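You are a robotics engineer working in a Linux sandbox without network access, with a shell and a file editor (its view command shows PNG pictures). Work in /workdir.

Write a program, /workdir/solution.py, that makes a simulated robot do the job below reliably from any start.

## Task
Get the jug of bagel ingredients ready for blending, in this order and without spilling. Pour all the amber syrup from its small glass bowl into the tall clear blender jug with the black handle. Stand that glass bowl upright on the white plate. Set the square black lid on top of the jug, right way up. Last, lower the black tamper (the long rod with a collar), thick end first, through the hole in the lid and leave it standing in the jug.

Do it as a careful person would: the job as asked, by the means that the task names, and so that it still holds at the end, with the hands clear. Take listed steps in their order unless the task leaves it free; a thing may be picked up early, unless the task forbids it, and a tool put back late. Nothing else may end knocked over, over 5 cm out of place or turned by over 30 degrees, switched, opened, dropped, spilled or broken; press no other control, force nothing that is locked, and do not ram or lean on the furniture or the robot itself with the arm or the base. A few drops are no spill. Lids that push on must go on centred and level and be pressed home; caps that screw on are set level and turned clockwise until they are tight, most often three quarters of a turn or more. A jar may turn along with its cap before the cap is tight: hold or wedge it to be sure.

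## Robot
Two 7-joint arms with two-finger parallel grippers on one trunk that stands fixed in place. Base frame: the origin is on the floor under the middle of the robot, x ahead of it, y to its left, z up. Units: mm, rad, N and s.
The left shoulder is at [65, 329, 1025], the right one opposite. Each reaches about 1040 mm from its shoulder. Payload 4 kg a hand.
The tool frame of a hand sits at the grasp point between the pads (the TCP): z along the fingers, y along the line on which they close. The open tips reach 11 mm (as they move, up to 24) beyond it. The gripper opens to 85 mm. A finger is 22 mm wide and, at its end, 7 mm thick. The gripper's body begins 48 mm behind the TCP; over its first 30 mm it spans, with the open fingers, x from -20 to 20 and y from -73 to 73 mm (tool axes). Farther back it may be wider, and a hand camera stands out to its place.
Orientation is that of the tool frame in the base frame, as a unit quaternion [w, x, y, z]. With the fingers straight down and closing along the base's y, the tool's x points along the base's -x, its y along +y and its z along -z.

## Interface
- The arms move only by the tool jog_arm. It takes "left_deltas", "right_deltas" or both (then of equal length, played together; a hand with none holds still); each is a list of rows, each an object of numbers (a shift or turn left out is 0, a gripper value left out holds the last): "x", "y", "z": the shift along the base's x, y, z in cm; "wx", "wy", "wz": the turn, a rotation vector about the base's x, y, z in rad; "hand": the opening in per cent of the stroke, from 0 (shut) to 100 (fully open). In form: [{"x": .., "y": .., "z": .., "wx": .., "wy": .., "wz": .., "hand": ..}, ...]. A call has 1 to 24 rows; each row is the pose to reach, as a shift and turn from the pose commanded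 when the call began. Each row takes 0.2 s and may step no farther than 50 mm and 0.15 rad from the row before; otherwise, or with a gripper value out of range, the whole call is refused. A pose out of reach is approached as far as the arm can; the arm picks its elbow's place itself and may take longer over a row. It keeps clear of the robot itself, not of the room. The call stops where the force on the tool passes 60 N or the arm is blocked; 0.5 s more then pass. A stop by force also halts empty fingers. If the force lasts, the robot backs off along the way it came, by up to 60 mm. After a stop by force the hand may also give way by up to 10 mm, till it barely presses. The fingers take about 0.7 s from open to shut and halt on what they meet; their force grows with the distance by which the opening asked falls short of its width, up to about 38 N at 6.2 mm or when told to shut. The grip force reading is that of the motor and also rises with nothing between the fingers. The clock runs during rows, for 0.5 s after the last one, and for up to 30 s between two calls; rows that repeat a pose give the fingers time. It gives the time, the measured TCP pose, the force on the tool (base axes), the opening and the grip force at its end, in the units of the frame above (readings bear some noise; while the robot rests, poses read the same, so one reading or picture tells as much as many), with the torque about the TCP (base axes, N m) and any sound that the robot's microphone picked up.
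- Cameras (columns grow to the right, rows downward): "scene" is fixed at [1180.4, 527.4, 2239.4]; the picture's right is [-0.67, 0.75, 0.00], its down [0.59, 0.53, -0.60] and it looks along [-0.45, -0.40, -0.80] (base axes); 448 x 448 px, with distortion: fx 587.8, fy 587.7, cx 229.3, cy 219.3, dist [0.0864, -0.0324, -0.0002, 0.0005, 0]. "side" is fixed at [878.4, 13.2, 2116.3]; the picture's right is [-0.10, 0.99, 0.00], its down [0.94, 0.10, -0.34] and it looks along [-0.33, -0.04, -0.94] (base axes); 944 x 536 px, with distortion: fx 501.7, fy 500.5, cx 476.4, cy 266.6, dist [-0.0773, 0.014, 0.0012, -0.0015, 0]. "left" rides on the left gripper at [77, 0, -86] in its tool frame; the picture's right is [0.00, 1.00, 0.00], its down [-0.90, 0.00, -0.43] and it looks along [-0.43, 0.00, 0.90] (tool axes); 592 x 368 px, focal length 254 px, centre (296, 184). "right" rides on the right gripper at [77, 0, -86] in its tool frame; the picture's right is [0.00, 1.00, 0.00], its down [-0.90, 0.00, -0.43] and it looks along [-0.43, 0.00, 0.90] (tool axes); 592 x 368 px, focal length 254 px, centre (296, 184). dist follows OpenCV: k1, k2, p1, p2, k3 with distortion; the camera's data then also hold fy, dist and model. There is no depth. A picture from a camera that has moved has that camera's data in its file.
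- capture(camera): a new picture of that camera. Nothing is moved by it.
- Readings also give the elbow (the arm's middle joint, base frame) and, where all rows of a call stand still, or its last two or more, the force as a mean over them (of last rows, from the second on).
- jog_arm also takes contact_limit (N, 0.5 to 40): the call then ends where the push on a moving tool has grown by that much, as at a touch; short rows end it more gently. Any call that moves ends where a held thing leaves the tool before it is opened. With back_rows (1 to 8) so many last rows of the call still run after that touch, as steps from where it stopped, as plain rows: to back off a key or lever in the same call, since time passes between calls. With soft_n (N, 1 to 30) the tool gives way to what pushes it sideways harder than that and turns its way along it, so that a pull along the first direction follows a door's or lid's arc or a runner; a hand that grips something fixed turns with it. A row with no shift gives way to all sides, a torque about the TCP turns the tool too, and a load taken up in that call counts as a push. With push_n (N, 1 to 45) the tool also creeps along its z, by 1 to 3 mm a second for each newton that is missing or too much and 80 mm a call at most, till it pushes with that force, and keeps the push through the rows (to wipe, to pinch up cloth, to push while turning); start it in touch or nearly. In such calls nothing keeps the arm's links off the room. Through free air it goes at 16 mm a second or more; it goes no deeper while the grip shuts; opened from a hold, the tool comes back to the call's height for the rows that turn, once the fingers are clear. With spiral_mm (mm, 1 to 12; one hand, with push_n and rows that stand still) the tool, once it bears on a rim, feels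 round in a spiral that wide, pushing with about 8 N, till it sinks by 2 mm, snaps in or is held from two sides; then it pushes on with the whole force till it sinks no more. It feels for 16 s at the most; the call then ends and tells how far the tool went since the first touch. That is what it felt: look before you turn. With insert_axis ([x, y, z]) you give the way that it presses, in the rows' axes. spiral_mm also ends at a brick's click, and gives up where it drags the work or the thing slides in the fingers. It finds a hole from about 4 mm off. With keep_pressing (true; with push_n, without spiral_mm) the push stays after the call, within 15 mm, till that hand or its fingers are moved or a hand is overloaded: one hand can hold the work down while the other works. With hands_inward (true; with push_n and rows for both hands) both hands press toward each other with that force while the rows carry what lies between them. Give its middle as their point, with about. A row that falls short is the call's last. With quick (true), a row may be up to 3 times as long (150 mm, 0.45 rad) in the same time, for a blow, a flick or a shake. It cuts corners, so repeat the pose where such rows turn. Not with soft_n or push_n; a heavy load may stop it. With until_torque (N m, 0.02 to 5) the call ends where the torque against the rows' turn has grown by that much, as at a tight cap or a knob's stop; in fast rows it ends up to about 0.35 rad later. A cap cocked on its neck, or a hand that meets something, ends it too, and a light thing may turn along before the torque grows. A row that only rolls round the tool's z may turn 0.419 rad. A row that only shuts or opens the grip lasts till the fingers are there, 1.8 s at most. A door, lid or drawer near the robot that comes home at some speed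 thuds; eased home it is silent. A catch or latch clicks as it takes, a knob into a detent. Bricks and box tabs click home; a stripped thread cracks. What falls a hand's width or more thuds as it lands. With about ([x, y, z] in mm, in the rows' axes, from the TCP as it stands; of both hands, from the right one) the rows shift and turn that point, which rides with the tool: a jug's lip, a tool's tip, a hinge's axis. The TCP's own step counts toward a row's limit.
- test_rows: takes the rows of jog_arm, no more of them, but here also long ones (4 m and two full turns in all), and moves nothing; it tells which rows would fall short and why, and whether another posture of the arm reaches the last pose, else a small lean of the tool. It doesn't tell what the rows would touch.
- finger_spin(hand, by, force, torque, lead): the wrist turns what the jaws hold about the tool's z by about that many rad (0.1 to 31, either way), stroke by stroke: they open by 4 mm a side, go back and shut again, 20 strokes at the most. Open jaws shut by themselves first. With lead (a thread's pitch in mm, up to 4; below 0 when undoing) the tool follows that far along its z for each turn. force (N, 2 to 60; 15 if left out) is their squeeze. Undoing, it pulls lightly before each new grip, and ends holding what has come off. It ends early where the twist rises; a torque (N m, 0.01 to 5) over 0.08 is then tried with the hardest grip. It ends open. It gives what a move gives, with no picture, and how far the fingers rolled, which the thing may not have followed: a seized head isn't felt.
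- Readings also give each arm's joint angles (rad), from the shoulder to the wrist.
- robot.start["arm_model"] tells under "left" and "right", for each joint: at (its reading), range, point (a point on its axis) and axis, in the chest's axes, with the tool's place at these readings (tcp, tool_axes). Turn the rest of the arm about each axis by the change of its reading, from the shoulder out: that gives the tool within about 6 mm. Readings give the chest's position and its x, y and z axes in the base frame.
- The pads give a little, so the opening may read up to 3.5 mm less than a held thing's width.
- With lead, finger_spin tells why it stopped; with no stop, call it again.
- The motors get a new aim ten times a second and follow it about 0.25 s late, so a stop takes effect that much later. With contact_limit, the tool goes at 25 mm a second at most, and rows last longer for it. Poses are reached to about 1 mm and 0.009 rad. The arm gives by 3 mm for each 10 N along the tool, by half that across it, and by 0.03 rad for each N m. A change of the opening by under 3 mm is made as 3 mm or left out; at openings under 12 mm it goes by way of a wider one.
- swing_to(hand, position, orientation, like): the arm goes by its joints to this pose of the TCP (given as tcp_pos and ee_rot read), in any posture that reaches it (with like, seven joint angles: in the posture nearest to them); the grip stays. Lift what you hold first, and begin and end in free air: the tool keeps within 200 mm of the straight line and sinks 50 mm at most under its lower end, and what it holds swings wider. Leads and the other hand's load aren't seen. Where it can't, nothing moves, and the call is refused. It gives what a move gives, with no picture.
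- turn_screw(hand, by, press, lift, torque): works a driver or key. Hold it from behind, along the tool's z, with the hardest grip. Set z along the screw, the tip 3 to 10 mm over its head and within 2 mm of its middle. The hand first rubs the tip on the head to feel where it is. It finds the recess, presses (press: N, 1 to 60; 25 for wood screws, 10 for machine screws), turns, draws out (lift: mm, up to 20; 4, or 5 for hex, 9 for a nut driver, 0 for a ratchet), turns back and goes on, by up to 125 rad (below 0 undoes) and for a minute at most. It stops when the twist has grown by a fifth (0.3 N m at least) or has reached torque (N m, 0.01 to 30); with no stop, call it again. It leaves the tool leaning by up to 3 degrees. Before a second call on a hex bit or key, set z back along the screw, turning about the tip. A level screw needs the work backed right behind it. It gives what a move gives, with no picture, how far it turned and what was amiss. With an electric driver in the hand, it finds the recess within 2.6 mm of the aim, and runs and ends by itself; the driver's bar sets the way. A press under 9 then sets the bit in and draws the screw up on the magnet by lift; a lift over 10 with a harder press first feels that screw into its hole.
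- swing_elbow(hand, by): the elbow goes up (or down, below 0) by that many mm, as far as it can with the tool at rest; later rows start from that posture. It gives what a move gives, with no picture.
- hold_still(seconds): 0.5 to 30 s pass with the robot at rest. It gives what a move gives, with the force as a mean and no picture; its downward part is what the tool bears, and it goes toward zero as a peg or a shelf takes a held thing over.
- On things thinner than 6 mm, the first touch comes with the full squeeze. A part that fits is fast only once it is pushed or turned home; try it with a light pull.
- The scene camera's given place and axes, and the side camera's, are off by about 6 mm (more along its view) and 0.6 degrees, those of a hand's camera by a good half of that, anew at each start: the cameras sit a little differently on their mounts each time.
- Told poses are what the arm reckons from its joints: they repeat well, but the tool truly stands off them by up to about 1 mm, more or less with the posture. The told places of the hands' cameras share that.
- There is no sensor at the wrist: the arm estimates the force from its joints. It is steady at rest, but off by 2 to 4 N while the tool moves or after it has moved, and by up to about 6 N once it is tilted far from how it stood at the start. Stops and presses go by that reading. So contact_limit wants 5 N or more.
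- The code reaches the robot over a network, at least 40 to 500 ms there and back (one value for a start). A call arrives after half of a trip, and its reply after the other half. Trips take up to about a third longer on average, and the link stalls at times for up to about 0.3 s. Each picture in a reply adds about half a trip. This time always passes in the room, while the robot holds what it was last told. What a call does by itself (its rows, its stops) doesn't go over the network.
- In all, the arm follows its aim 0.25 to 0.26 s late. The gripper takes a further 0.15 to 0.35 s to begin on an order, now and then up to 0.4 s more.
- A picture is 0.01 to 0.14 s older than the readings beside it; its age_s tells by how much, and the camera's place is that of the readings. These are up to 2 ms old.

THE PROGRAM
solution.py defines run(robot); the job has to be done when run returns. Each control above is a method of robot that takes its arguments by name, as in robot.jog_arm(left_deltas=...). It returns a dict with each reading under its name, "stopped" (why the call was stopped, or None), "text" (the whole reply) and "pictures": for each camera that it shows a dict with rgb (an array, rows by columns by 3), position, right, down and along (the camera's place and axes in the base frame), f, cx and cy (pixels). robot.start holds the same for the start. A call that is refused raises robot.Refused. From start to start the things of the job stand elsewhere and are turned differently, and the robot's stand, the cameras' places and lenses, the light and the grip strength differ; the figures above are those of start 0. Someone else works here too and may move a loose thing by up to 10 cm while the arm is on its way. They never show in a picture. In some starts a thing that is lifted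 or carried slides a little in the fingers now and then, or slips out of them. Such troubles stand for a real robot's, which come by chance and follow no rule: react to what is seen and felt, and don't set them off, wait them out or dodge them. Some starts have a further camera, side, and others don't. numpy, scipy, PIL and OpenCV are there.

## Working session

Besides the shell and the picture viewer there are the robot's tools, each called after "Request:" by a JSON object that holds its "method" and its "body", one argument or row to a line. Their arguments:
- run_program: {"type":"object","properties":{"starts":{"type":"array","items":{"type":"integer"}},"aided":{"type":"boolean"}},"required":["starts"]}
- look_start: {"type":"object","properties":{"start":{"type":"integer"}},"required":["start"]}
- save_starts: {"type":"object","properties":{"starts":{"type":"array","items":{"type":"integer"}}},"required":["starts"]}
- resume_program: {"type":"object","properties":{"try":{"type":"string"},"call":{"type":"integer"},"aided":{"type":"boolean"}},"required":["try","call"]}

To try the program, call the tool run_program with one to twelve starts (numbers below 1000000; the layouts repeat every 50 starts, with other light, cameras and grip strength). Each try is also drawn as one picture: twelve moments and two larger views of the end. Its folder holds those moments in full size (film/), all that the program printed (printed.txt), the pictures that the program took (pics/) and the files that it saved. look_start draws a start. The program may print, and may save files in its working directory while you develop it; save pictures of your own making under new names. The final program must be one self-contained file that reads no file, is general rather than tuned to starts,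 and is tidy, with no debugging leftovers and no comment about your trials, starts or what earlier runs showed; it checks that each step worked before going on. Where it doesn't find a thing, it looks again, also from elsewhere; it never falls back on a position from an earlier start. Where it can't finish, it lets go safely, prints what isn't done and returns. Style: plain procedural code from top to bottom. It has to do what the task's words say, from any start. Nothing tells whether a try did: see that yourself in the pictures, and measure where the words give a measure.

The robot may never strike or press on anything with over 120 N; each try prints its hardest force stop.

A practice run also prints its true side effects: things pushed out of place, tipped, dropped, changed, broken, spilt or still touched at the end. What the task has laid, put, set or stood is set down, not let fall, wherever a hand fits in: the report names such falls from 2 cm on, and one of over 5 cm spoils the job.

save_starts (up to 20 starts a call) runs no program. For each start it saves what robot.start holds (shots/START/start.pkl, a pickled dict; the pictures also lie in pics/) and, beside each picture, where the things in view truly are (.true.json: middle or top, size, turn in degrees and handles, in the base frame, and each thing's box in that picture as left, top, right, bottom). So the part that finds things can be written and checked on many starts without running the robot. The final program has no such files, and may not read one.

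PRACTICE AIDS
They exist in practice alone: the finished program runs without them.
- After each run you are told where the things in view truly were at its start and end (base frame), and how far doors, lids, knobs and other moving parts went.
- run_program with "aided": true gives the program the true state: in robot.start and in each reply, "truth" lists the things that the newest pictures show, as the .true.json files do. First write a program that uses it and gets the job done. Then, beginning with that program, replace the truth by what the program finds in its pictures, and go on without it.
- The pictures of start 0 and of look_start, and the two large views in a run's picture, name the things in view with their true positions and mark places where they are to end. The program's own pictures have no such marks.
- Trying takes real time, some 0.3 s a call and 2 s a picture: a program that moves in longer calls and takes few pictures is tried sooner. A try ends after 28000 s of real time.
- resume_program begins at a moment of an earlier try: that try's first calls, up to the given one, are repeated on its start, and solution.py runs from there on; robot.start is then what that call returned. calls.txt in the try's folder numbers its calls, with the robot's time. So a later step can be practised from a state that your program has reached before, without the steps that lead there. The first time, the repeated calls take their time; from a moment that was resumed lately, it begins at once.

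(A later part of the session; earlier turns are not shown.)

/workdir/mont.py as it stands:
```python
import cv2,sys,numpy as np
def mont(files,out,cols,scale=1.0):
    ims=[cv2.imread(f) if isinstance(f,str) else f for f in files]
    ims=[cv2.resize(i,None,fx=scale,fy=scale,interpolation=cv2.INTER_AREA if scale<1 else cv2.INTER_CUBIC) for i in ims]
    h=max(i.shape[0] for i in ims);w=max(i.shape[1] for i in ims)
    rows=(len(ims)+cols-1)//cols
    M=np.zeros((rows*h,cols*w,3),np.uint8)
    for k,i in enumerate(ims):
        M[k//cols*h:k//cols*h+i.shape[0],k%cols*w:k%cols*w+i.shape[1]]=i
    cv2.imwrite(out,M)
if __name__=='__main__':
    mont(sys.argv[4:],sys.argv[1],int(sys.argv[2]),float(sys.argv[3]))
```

View /workdir/v/a.png

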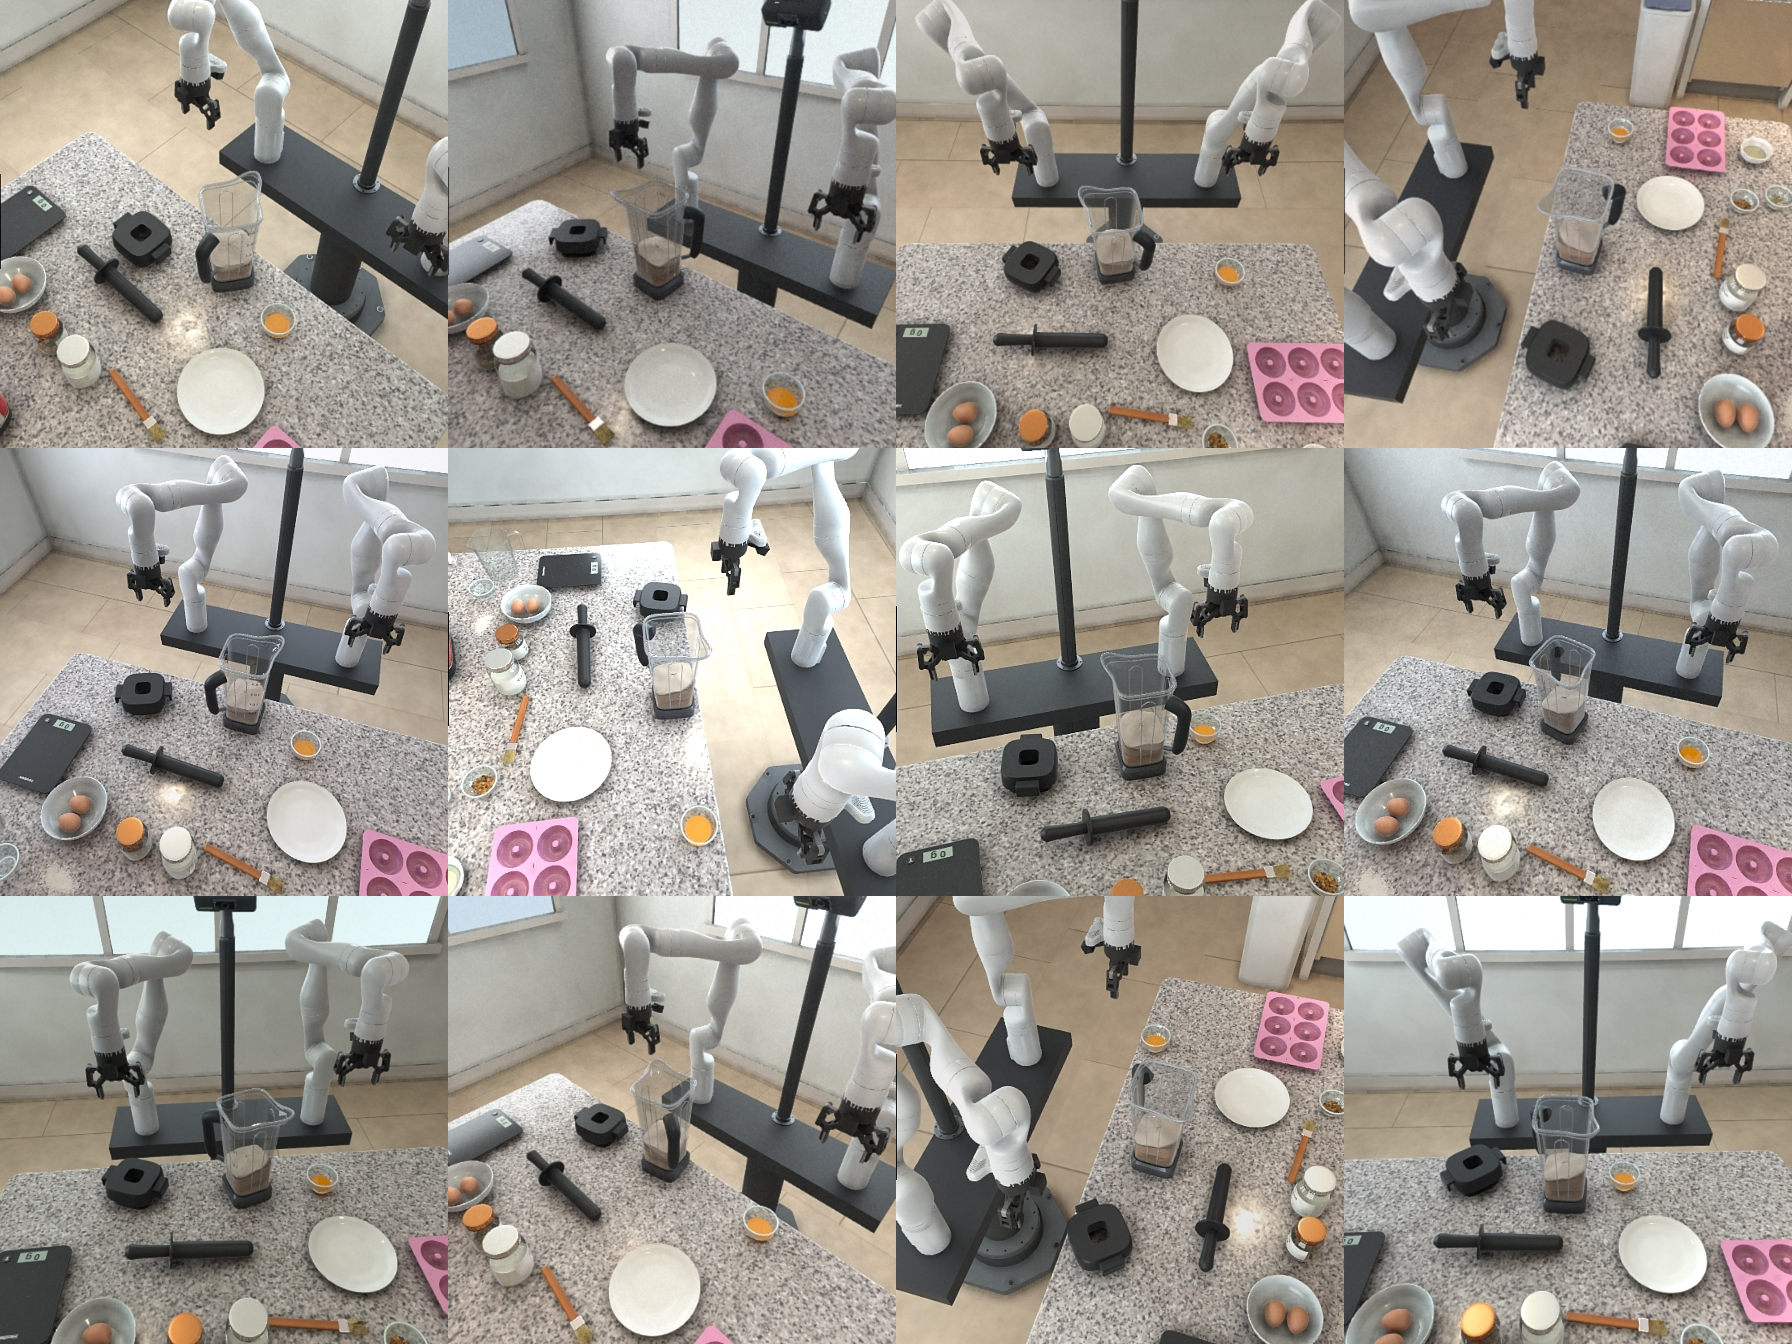

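View /workdir/v/b.png

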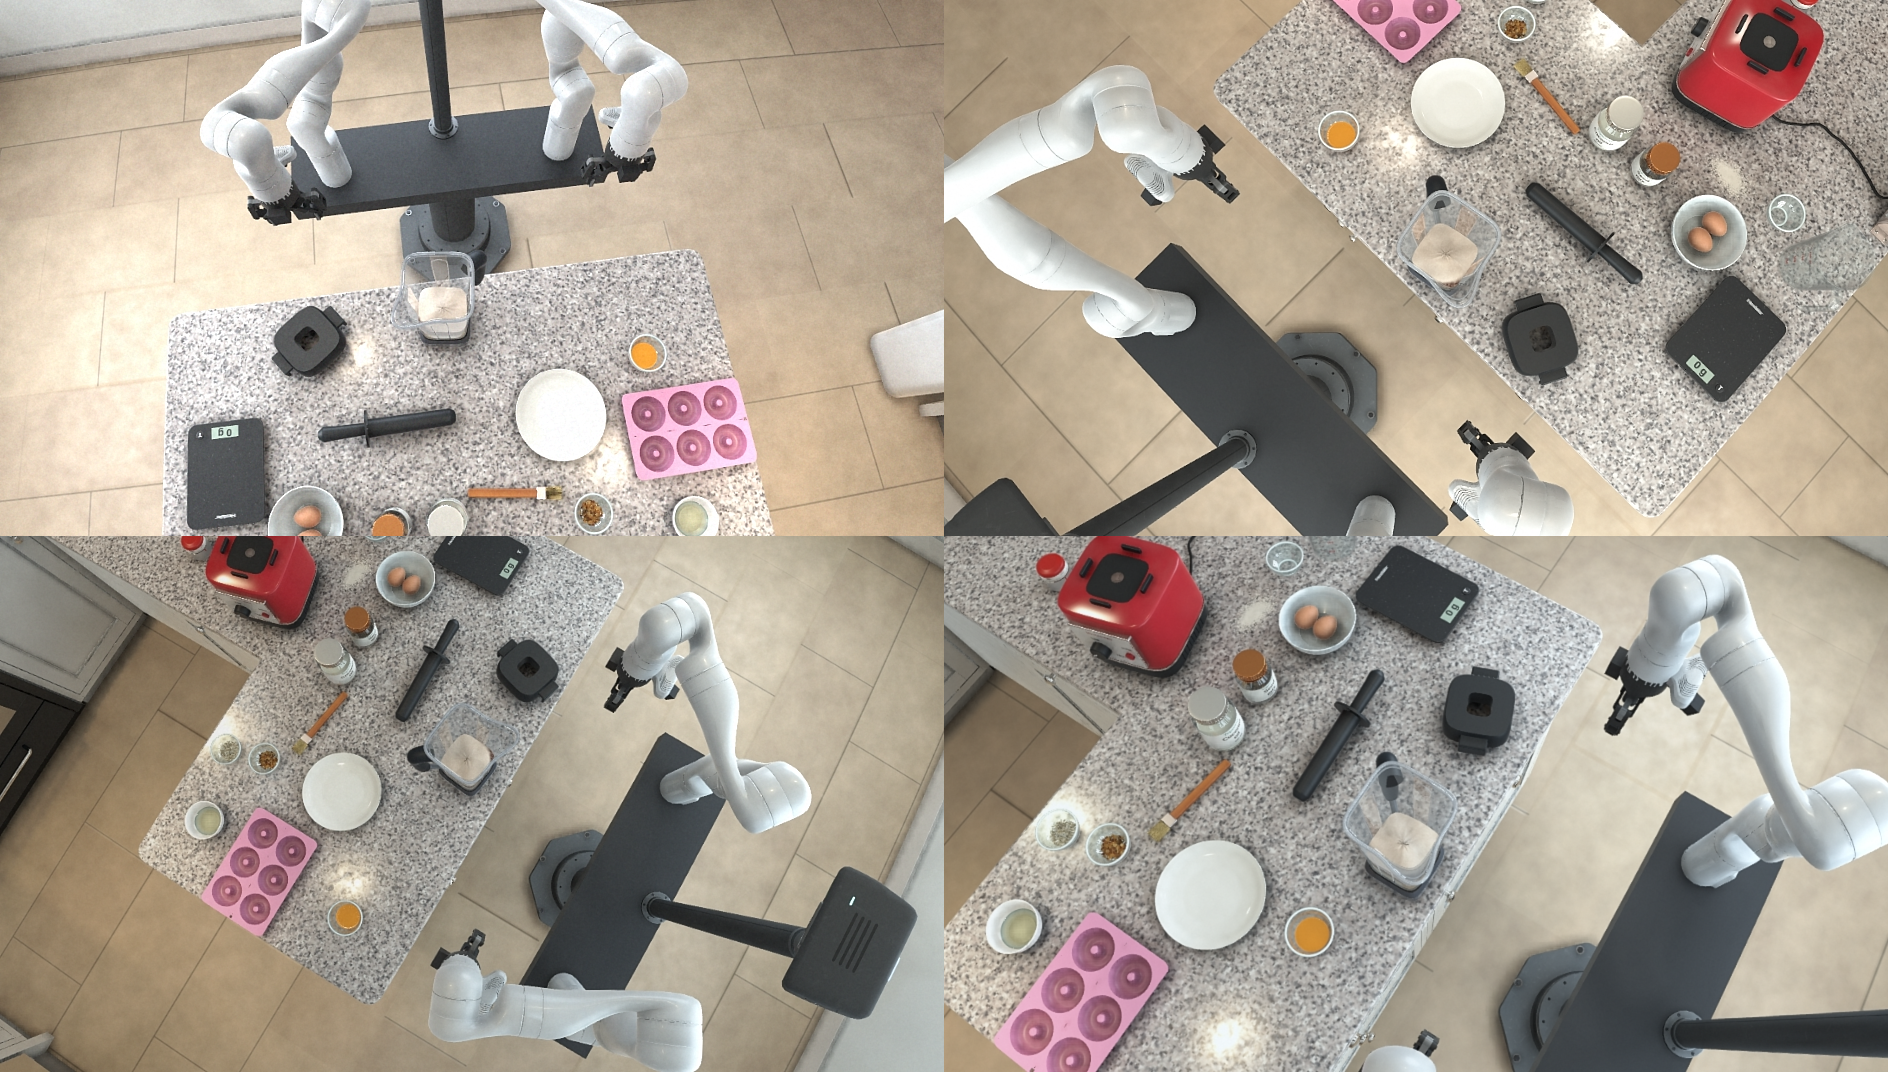

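```bash
cd /workdir; mkdir -p dev; cat > dev/base.py <<'E'
import pickle, time
import numpy as np, cv2
from scipy.spatial.transform import Rotation as Rot
A=np.array
def unit(v):
    v=A(v,float); return v/np.linalg.norm(v)
def q2R(q): return Rot.from_quat([q[1],q[2],q[3],q[0]]).as_matrix()
def R2q(R):
    q=Rot.from_matrix(R).as_quat(); return [float(q[3]),float(q[0]),float(q[1]),float(q[2])]
def rv(v): return Rot.from_rotvec(v).as_matrix()
def Rz(a): return rv([0,0,a])
DOWN=A([[-1.,0,0],[0,1,0],[0,0,-1]])
CAM=A([77.,0,-86])
S={}
def pose(h): return A(S['r'][h+'_tcp_pos'],float), q2R(S['r'][h+'_ee_rot'])
def call(name,**k):
    r=getattr(S['robot'],name)(**k)
    if 'left_tcp_pos' in r: S['r']=r
    return r
def init(robot):
    S['robot']=robot; S['r']=robot.start
    S['cmd']={h:pose(h) for h in('left','right')}
def move(h,p,R,hand=None,step=40,astep=0.12,**k):
    p=A(p,float)
    p0,R0=S['cmd'][h]
    w=Rot.from_matrix(R@R0.T).as_rotvec()
    n=max(1,int(np.ceil(max(np.linalg.norm(p-p0)/step,np.linalg.norm(w)/astep))))
    path=[(p0+(p-p0)*i/n, rv(w*i/n)@R0) for i in range(1,n+1)]
    while path:
        pc,Rc=S['cmd'][h]; rows=[]
        part,path=path[:24],path[24:]
        for pp,RR in part:
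            d=(pp-pc)/10; ww=Rot.from_matrix(RR@Rc.T).as_rotvec()
            row=dict(x=d[0],y=d[1],z=d[2],wx=ww[0],wy=ww[1],wz=ww[2])
            if hand is not None: row['hand']=hand
            rows.append({a:float(b) for a,b in row.items()})
        r=call('jog_arm',**{h+'_deltas':rows},**k)
        S['cmd'][h]=part[-1]
        pm,Rm=pose(h)
        if r['stopped'] or np.linalg.norm(pm-part[-1][0])>4:
            print('STOP',h,r['stopped'],pm-part[-1][0]); S['cmd'][h]=(pm,Rm); return r
    return r
def swing(h,p,R,**k):
    r=call('swing_to',hand=h,position=[float(x) for x in p],orientation=R2q(R),**k)
    S['cmd'][h]=(A(p,float),R); return r
def lookpose(target,dist,az,el,off=0.25):
    """camera at dist from target, seen from azimuth az, elevation el; target 'off' rad from tool z"""
    u=A([np.cos(az)*np.cos(el),np.sin(az)*np.cos(el),np.sin(el)])
    c=A(target,float)+dist*u
    e=el+off
    z=-A([np.cos(az)*np.cos(e),np.sin(az)*np.cos(e),np.sin(e)])
    y=A([np.sin(az),-np.cos(az),0])
    R=np.c_[np.cross(y,z),y,z]
    return c-R@CAM,R
def truth():
    return {t['name'].split()[-1]:t for t in S['r'].get('truth',[])}
E
cat > dev/e1.py <<'E'
def run(robot):
    init(robot)
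    T=truth(); print(T)
    out=[]
    def snap(h,tag):
        r=call('capture',camera=h); out.append((tag,h,r['pictures'][h],pose(h),r.get('truth')))
    def view(h,tag,*a,**k):
        p,R=lookpose(*a,**k)
        r=move(h,p,R); snap(h,tag); return r
    b=A(T['bowl']['centre']); j=A(T['jug']['centre']); l=A(T['lid']['centre']); t=A(T['tamper']['centre'])
    r=move('left',[400,335,1350],DOWN); print(r['text'],list(r['pictures']),r.keys())
    move('right',[400,-335,1350],DOWN)
    view('left','bowl',b,300,np.pi,1.35)
    view('left','bowl',b,190,np.pi,1.3)
    view('left','bowl',b,190,np.pi*.8,0.9)
    view('left','bowl',b,230,np.pi*.8,0.55,0.1)
    move('left',[400,335,1350],DOWN)
    view('left','jug',[j[0],j[1],1199],260,np.pi*.8,1.4)
    view('left','jug',[j[0],j[1],1199],220,np.pi*.7,0.9)
    view('left','jug',[j[0],j[1],1150],330,np.pi*.65,0.3)
    move('left',[400,335,1350],DOWN)
    view('right','lid',l,300,np.pi,1.45)
    view('right','lid',l,220,np.pi,1.55)
    view('right','lid',l,250,np.pi,0.9)
    view('right','lid',l,270,np.pi,0.5,0.1)
    view('right','lid',l,250,np.pi,0.9)
    view('right','lid',l,250,np.pi*1.4,0.9)
    view('right','lid',l,270,np.pi*1.4,0.55,0.1)
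    move('right',[600,-335,1250],DOWN)
    view('right','tamper',t,280,np.pi,1.4)
    pickle.dump(out,open('views.pkl','wb'))
E
cat dev/base.py dev/e1.py > solution.py
```

```text
(no output)
```

Request:
{"method": "run_program", "body": {
  "starts": [2],
  "aided": true
}}

```text
start 2: the program ran to its end; ended at 48 s after 35 calls; force stops 0; side effects: none; picture: runs/003_start2/film.png
truly, at the start (base frame, mm): glass syrup bowl middle [607.0, 295.0, 935.0], turned 151.0 degrees; blender jug middle [581.0, -22.0, 1055.0], turned -170.0 degrees; side plate middle [830.0, 170.0, 920.0], turned -90.0 degrees; blender lid middle [587.0, -289.0, 942.0], turned 62.0 degrees; blender tamper middle [805.0, -207.0, 944.0], turned -142.0 degrees
truly, at the end (base frame, mm): glass syrup bowl middle [607.0, 295.0, 935.0], turned 151.0 degrees; blender jug middle [581.0, -22.0, 1055.0], turned -170.0 degrees; side plate middle [830.0, 170.0, 920.0], turned -90.0 degrees; blender lid middle [587.0, -289.0, 942.0], turned 62.0 degrees; blender tamper middle [805.0, -207.0, 944.0], turned -142.0 degrees; kitchen scale tare button middle [774.0, -625.0, 929.0], slid to -0.0 (shut 0.0, open 2.0)
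truly, parts that move: baking unit top drawer slides from 0 (shut) to 380 (open) mm: 0 at the start, 0 to 0 on the way, 0 at the end; kitchen scale tare button slides from 0 (shut) to 2 (open) mm: -0 at the start, -0 to -0 on the way, -0 at the end; bowl cupboard drawer slides from 0 (shut) to 380 (open) mm: 0 at the start, 0 to 0 on the way, 0 at the end
 0, 'foot_top_z': [910.0, 1199.0], 'handles': [[628.0, 45.0, 1080.0]]}, 'plate': {'name': 'side plate', 'centre': [830.0, 170.0, 920.0], 'size': [200.0, 197.0, 20.0], 'yaw': -90.0, 'tilt': 0, 'foot_top_z': [910.0, 930.0]}, 'lid': {'name': 'blender lid', 'centre': [587.0, -289.0, 942.0], 'size': [174.0, 128.0, 64.0], 'yaw': 62.0, 'tilt': 0, 'foot_top_z': [910.0, 974.0]}, 'tamper': {'name': 'blender tamper', 'centre': [805.0, -207.0, 944.0], 'size': [80.0, 80.0, 295.0], 'yaw': -142.0, 'tilt': 83, 'foot_top_z': [881.0, 1007.0]}}
STOP left None [ -9.3   0.3 -69.7]
time_s: 2.9
left_tcp_pos: [390.7, 335.3, 1280.3]
left_ee_rot: [0.005, 0.001, 1.0, -0.002]
left_force: [-1.3, -0.6, -0.9]
left_torque: [0.12, -0.15, 0.06]
left_finger_gap: 85.3
left_finger_force: 0.1
left_joint angles: [2.307, -0.157, 2.154, 0.99, 0.147, 2.051, 3.065]
left_elbow: [112.1, 365.1, 1441.1]
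left hand out of reach, approached as far as the arm can: row 5 (row 5: joint 6, 7 at its end (1 is at the shoulder); short by 34.0 mm and 0.0 rad)
right_tcp_pos: [373.8, -335.1, 1129.6]
right_ee_rot: [0.0, 0.0, 1.0, 0.0]
right_force: [0.0, 0.1, -0.4]
right_torque: [-0.02, 0.0, -0.01]
right_finger_gap: 85.3
right_finger_force: 0.1
right_joint angles: [-1.227, 0.44, -1.775, 1.567, 0.433, 1.66, 2.615]
right_elbow: [106.0, -498.0, 1408.2]
left joints allow a turn about the tool's z of: [0.0, -6.283]
chest position: [-0.1, -0.1, 1024.8]
chest axes: [[1.0, 0.0, 0.0], [0.0, 1.0, 0.0], [0.0, 0.0, 1.0]] [] dict_keys(['stopped', 'text', 'time_s', 'left_tcp_pos', 'left_ee_rot', 'left_force', 'left_torque', 'left_finger_gap', 'left_finger_force', 'left_joint angles', 'left_elbow', 'left hand out of reach, approached as far as the arm can', 'right_tcp_pos', 'right_ee_rot', 'right_force', 'right_torque', 'right_finger_gap', 'right_finger_force', 'right_joint angles', 'right_elbow', "left joints allow a turn about the tool's z of", 'chest position', 'chest axes', 'truth', 'pictures'])
STOP right None [ -9.5   0.  -78. ]
STOP left None [ 21.4   1.5 -43.2]
STOP left None [-171.54250548  353.24296662  -52.29422891]
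STOP left None [-52.07795808 120.34423456  -6.2877542 ]
STOP left None [ 19.2 -37.1 -16.6]
STOP right None [-33.22673309  -6.7         16.69030245]
STOP right None [-16.27202532  -1.9         22.79302943]
STOP right None [-11.05231809  14.8430763    0.51243851]
STOP right None [ 7.97374624 75.58473315 -1.07797341]
STOP right None [ -9.2   3.1 -34.4]
STOP right None [-227.46341074 -119.4          82.69677649]
```

```bash
cd /workdir; ls -R runs/003_start2 | head -80; cat runs/003_start2/calls.txt | cut -c1-200 | head -40; python3 mont.py v/a.png 3 1 $(ls runs/003_start2/pics/*.png | grep -v 000_)
```

```text
runs/003_start2:
calls.txt
film
film.png
pics
printed.txt
solution.py
views.pkl

runs/003_start2/film:
00_0s.png
01_7s.png
02_7s.png
03_13s.png
04_20s.png
05_27s.png
06_27s.png
07_34s.png
08_42s.png
09_48s.png
10_48s.png
11_48s.png

runs/003_start2/pics:
000_left.json
000_left.png
000_right.json
000_right.png
000_scene.json
000_scene.png
000_side.json
000_side.png
005_left.json
005_left.png
007_left.json
007_left.png
009_left.json
009_left.png
012_left.json
012_left.png
015_left.json
015_left.png
018_left.json
018_left.png
020_left.json
020_left.png
024_right.json
024_right.png
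026_right.json
026_right.png
029_right.json
029_right.png
031_right.json
031_right.png
033_right.json
033_right.png
036_right.json
036_right.png
038_right.json
038_right.png
042_right.json
042_right.png
1 2.9 s jog_arm
2 4.9 s jog_arm
3 7.0 s jog_arm
4 7.2 s capture
5 8.8 s jog_arm
6 9.0 s capture
7 11.2 s jog_arm
8 11.5 s capture
9 13.3 s jog_arm
10 13.5 s capture
11 16.6 s jog_arm
12 17.9 s jog_arm
13 18.1 s capture
14 20.2 s jog_arm
15 20.5 s capture
16 22.8 s jog_arm
17 23.0 s capture
18 26.6 s jog_arm
19 29.7 s jog_arm
20 29.9 s capture
21 31.3 s jog_arm
22 31.6 s capture
23 34.0 s jog_arm
24 34.2 s capture
25 36.1 s jog_arm
26 36.3 s capture
27 38.1 s jog_arm
28 38.4 s capture
29 42.3 s jog_arm
30 42.6 s capture
31 43.6 s jog_arm
32 43.8 s capture
33 46.7 s jog_arm
34 47.6 s jog_arm
35 47.8 s capture
```

View /workdir/v/a.png

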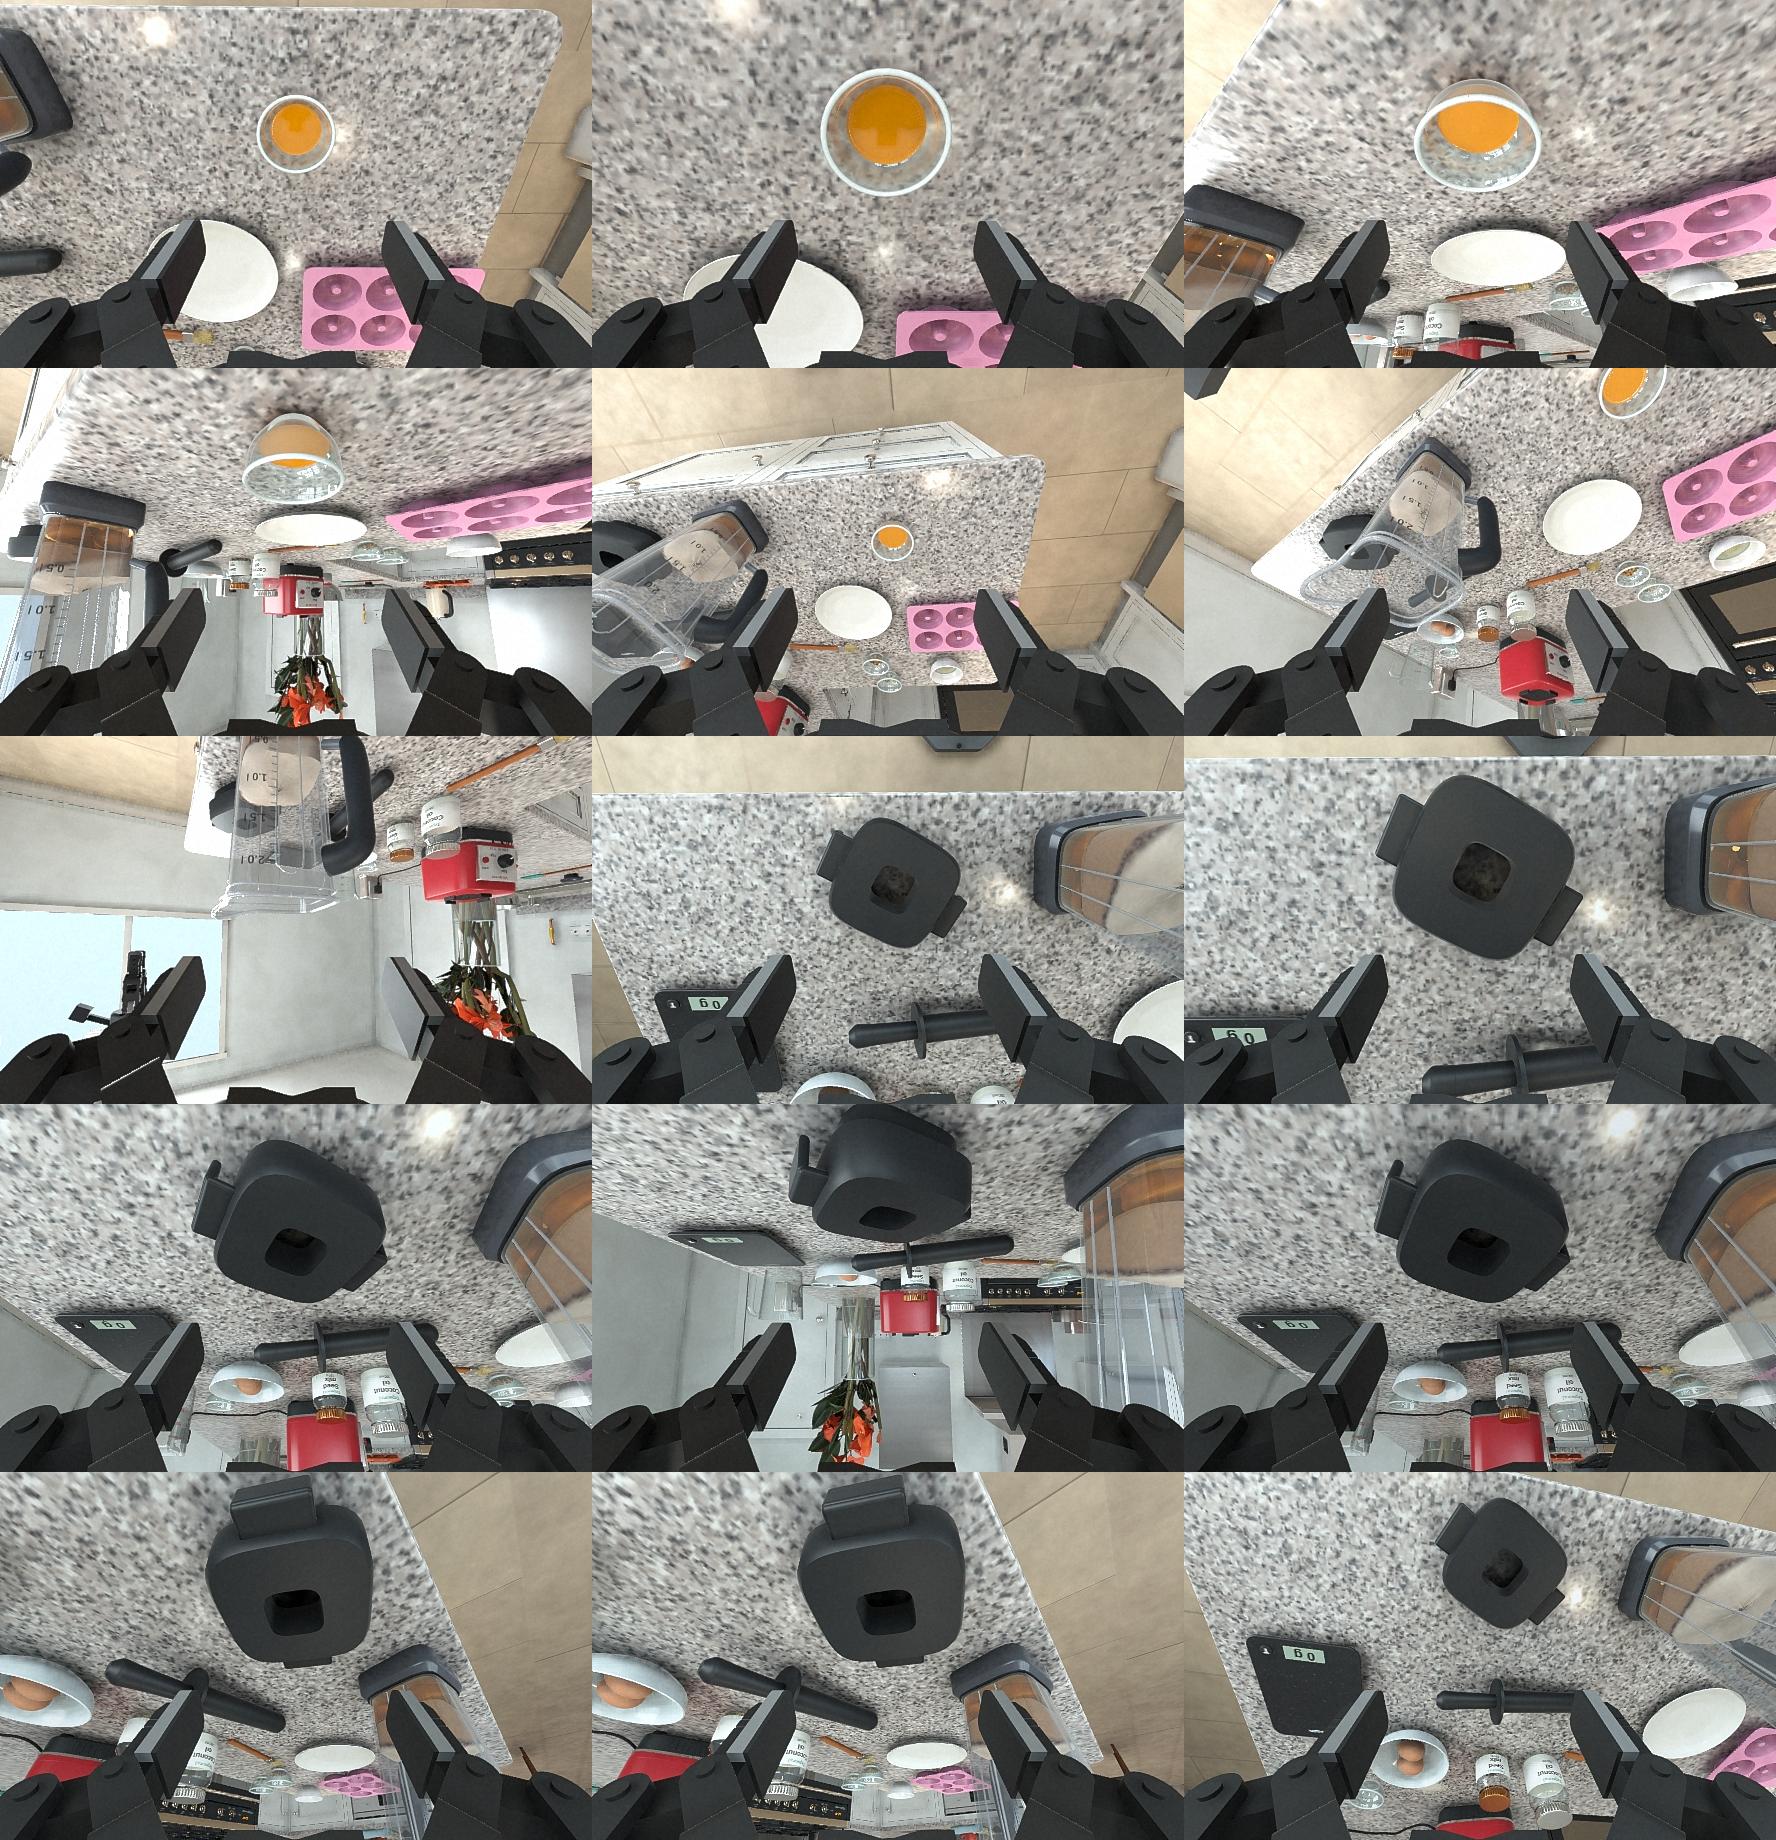

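```bash
cd /workdir; cat > dev/kin.py <<'E'
def rot_axis(a,t):
    K=np.array([[0,-a[2],a[1]],[a[2],0,-a[0]],[-a[1],a[0],0]])
    return np.eye(3)+np.sin(t)*K+(1-np.cos(t))*K@K
def arm(start,h):
    m=start['arm_model'][h]; c=A(start['chest position'],float); C=A(start['chest axes'],float).T
    ax=A(m['axis'],float)@C.T; ax/=np.linalg.norm(ax,axis=1)[:,None]
    return dict(at=A(m['at']),lim=A(m['range']),pt=A(m['point'])@C.T+c,ax=ax,tcp=C@A(m['tcp'])+c,
      R=Rot.from_matrix(C@A(m['tool_axes']).T).as_matrix())
def fk(m,q):
    R=np.eye(3);t=np.zeros(3);P=np.zeros((7,3));Z=np.zeros((7,3))
    for i in range(7):
        P[i]=R@m['pt'][i]+t;Z[i]=R@m['ax'][i]
        Ri=rot_axis(m['ax'][i],q[i]-m['at'][i])
        t=t+R@(m['pt'][i]-Ri@m['pt'][i]);R=R@Ri
    return R@m['tcp']+t,R@m['R'],P,Z
def ik(m,q,p,R,it=40,null=0.1):
    q=A(q,float).copy(); mid=m['lim'].mean(1); half=np.diff(m['lim'],axis=1)[:,0]/2
    for k in range(it):
        pc,Rc,P,Z=fk(m,q)
        e=np.r_[(p-pc)/300,Rot.from_matrix(R@Rc.T).as_rotvec()]
        J=np.vstack([np.cross(Z,pc-P).T/300,Z.T])
        Ji=J.T@np.linalg.inv(J@J.T+1e-3*np.eye(6))
        u=(q-mid)/half
        g=-null*u**7*(k<it-6)
        dq=Ji@e+(np.eye(7)-Ji@J)@g
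        dq*=min(1,0.4/max(1e-9,np.abs(dq).max()))
        q=np.clip(q+dq,m['lim'][:,0],m['lim'][:,1])
    pc,Rc,P,Z=fk(m,q)
    err=np.linalg.norm(p-pc)+300*np.linalg.norm(Rot.from_matrix(R@Rc.T).as_rotvec())
    return q,err,np.minimum(q-m['lim'][:,0],m['lim'][:,1]-q).min()
E
cat > dev/t1.py <<'E'
exec(open('dev/base.py').read());exec(open('dev/kin.py').read())
np.set_printoptions(precision=2,suppress=True,linewidth=150)
s=pickle.load(open('shots/2/start.pkl','rb'))
m=arm(s,'left')
p,R,P,Z=fk(m,[2.307, -0.157, 2.154, 0.99, 0.147, 2.051, 3.065]);print(p,R2q(R),P[3])
for h in('left','right'):
    m=arm(s,h)
    p,R,P,Z=fk(m,np.zeros(7));print(p,R,P,Z,sep='\n')
E
python3 dev/t1.py
```

```text
[ 390.32  335.9  1280.28] [0.004555112617369117, 0.000641390347212977, 0.9999890049810386, -0.0009107603955319017] [ 111.85  364.41 1441.2 ]
[  59.94  328.68 2069.39]
[[-1.  0. -0.]
 [-0. -1.  0.]
 [-0.  0.  1.]]
[[  59.9   329.9   896.4 ]
 [  59.86  335.29 1024.8 ]
 [  59.9   341.69 1235.21]
 [  59.9   335.26 1445.52]
 [  59.91  328.92 1653.95]
 [  59.93  328.81 1759.89]
 [  59.97  328.63 1927.29]]
[[ 0.  0. -1.]
 [-0.  1.  0.]
 [ 0.  0.  1.]
 [-0.  1. -0.]
 [ 0.  0.  1.]
 [-0.  1.  0.]
 [-0.  0.  1.]]
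[  59.87 -328.76 2069.54]
[[-1.  0. -0.]
 [-0. -1.  0.]
 [-0.  0.  1.]]
[[  59.9  -330.1   896.4 ]
 [  59.88 -335.51 1024.8 ]
 [  59.89 -341.82 1235.19]
 [  59.84 -335.46 1445.62]
 [  59.88 -329.14 1654.05]
 [  59.83 -328.91 1760.04]
 [  59.88 -328.75 1927.54]]
[[ 0.  0.  1.]
 [ 0.  1.  0.]
 [ 0.  0. -1.]
 [-0.  1.  0.]
 [ 0.  0. -1.]
 [-0.  1.  0.]
 [ 0. -0. -1.]]
```

```bash
cd /workdir; cat > dev/cal.py <<'E'
exec(open('dev/base.py').read())
from scipy.optimize import least_squares
np.set_printoptions(precision=2,suppress=True,linewidth=150)
def axes(p): return A([p['right'],p['down'],p['along']]).T
def corrected(p,x):
    C=axes(p); C=Rot.from_matrix(C).as_matrix()
    return dict(p,o=A(p['position'])+C@x[:3],C=C@rv(x[3:6]))
def proj(c,P):
    d=(A(P,float)-c['o'])@c['C']; return d[...,:2]/d[...,2:]*c['f']+[c['cx'],c['cy']]
def rays(c,uv):
    uv=A(uv,float); d=np.concatenate([(uv-[c['cx'],c['cy']])/c['f'],np.ones(uv.shape[:-1]+(1,))],-1)
    return d@c['C'].T
def back(c,uv,z):
    d=rays(c,uv); return c['o']+d*((z-c['o'][2])/d[...,2:])
def topview(c,x0,y0,w,h,res,z):
    X,Y=np.meshgrid(x0+res*np.arange(h),y0+res*np.arange(w),indexing='ij')
    uv=proj(c,np.stack([X,Y,np.full_like(X,z)],-1)).astype(np.float32)
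    return cv2.remap(c['rgb'],uv[...,0],uv[...,1],cv2.INTER_CUBIC),uv
def match(ca,cb,z=910):
    x0,y0,w,h,res=400.,-700.,900,400,1.5
    (a,ua),(b,ub)=[topview(c,x0,y0,w,h,res,z) for c in(ca,cb)]
    a,b=[cv2.cvtColor(i,cv2.COLOR_RGB2GRAY).astype(np.float32) for i in(a,b)]
    ok=lambda u:(u[...,0]>2)&(u[...,0]<589)&(u[...,1]>2)&(u[...,1]<215)
    v=cv2.erode((ok(ua)&ok(ub)).astype(np.uint8),np.ones((45,45)))
    out=[];r=12;s=12
    for i in range(30,h-30,14):
        for j in range(30,w-30,14):
            if not v[i,j]: continue
            t=a[i-r:i+r+1,j-r:j+r+1]
            if t.std()<8: continue
            m=cv2.matchTemplate(b[i-r-s:i+r+s+1,j-r-s:j+r+s+1],t,cv2.TM_CCOEFF_NORMED)
            _,mx,_,(px,py)=cv2.minMaxLoc(m)
            if mx<0.7 or min(px,py)==0 or max(px,py)==2*s: continue
            dx=.5*(m[py,px-1]-m[py,px+1])/(m[py,px-1]-2*mx+m[py,px+1]);dy=.5*(m[py-1,px]-m[py+1,px])/(m[py-1,px]-2*mx+m[py+1,px])
            if not np.isfinite(dx+dy): continue
            out.append(np.r_[ua[i,j],proj(cb,[x0+res*(i+py-s+dy),y0+res*(j+px-s+dx),z])])
    return A(out).reshape(-1,4)
def calib(pics,z=910,freez=True):
    x=np.zeros(7);x[6]=z
    for it in range(2):
        cs=[corrected(p,x) for p in pics]
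        M=[(i,j,match(cs[i],cs[j],x[6])) for i in range(len(cs)) for j in range(i)]
        M=[m for m in M if len(m[2])>8]
        def res(x):
            cs=[corrected(p,x) for p in pics]
            return np.concatenate([(back(cs[i],m[:,:2],x[6])-back(cs[j],m[:,2:],x[6]))[:,:2].ravel() for i,j,m in M]+[x[:3]/10,x[3:6]*100/3,[(x[6]-z)*(0.01 if freez else 30)]])
        r=least_squares(res,x,loss='cauchy',f_scale=0.5,x_scale=[1,1,1,.003,.003,.003,1]);x=r.x
        print([len(m[2]) for m in M],x[:3],np.degrees(x[3:6]),x[6],np.median(np.abs(r.fun)))
    return x
if __name__=='__main__':
    V=pickle.load(open('runs/003_start2/views.pkl','rb'))
    X={}
    for h in('left','right'):
        P=[v[2] for v in V if v[1]==h]
        P=[P[i] for i in ([0,1,2,4,5] if h=='left' else [0,1,2,5,7])]
        calib(P); X[h]=calib(P,freez=False)
    pickle.dump(X,open('v/cal2.pkl','wb'))
E
time python3 dev/cal.py
```

```text
[80, 49, 20, 215, 65, 63, 83, 30, 54, 139] [ 4.02  3.52 -4.86] [-0.34  0.38 -0.44] 914.6889487746121 0.3704355998659139
[82, 52, 23, 216, 66, 69, 94, 29, 59, 140] [ 3.75  3.41 -4.61] [-0.34  0.38 -0.42] 914.4330181935342 0.34104869957593564
[80, 49, 20, 215, 65, 63, 83, 30, 54, 139] [ 3.94  3.46 -4.75] [-0.34  0.38 -0.43] 914.5742782502849 0.3727061008671626
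[82, 52, 23, 216, 66, 69, 94, 29, 59, 140] [ 3.66  3.36 -4.5 ] [-0.34  0.38 -0.42] 914.3174825779395 0.34369232011857775
[136, 87, 76, 57, 29, 39, 195, 120, 171, 85] [-0.7   3.39  5.05] [-0.56  0.32  0.05] 910.0799352733684 0.20437037482116693
[132, 83, 72, 56, 33, 40, 180, 105, 165, 86] [-0.65  3.38  5.04] [-0.56  0.31  0.05] 910.0822945529691 0.1528748256125141
[136, 87, 76, 57, 29, 39, 195, 120, 171, 85] [-0.67  3.32  5.08] [-0.56  0.32  0.06] 910.0038580575383 0.2079165141312842
[132, 82, 72, 56, 33, 40, 180, 105, 165, 86] [-0.62  3.31  5.07] [-0.56  0.31  0.05] 910.0036445490157 0.15536067722700864
real	0m7.112s
user	0m7.876s
sys	0m0.870s
```

```bash
cd /workdir; cat > dev/t2.py <<'E'
import sys; sys.path.insert(0,'dev'); sys.path.insert(0,'.')
from cal import *
from mont import mont
V=pickle.load(open('runs/003_start2/views.pkl','rb')); X=pickle.load(open('v/cal2.pkl','rb'))
C=[corrected(v[2],X[v[1]]) for v in V]
def plane(c,o,ex,ey,W,H,res,grid=10,gam=0.55):
    u,v=np.meshgrid((np.arange(W)-W/2)*res,(H/2-np.arange(H))*res)
    P=A(o)+u[...,None]*ex+v[...,None]*ey
    uv=proj(c,P).astype(np.float32)
    im=cv2.remap(c['rgb'],uv[...,0],uv[...,1],cv2.INTER_CUBIC)[...,::-1]
    im=(255*(im/255.)**gam).astype(np.uint8)
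    for a in range(-200,201,grid):
        for b in range(-200,201,grid):
            cv2.circle(im,(int(round(W/2+a/res)),int(round(H/2-b/res))),2 if a%50==0 and b%50==0 else 1,(0,0,255) if a%50==0 and b%50==0 else (0,255,255),-1)
    return im
if __name__=='__main__':
  R=Rz(np.radians(62))
  ims=[plane(C[i],[587,-289,974],R[:,0],R[:,1],800,600,.25) for i in(8,9,10,12)]
  mont(ims,'v/a.png',2)
E
python3 dev/t2.py
```

```text
(no output)
```

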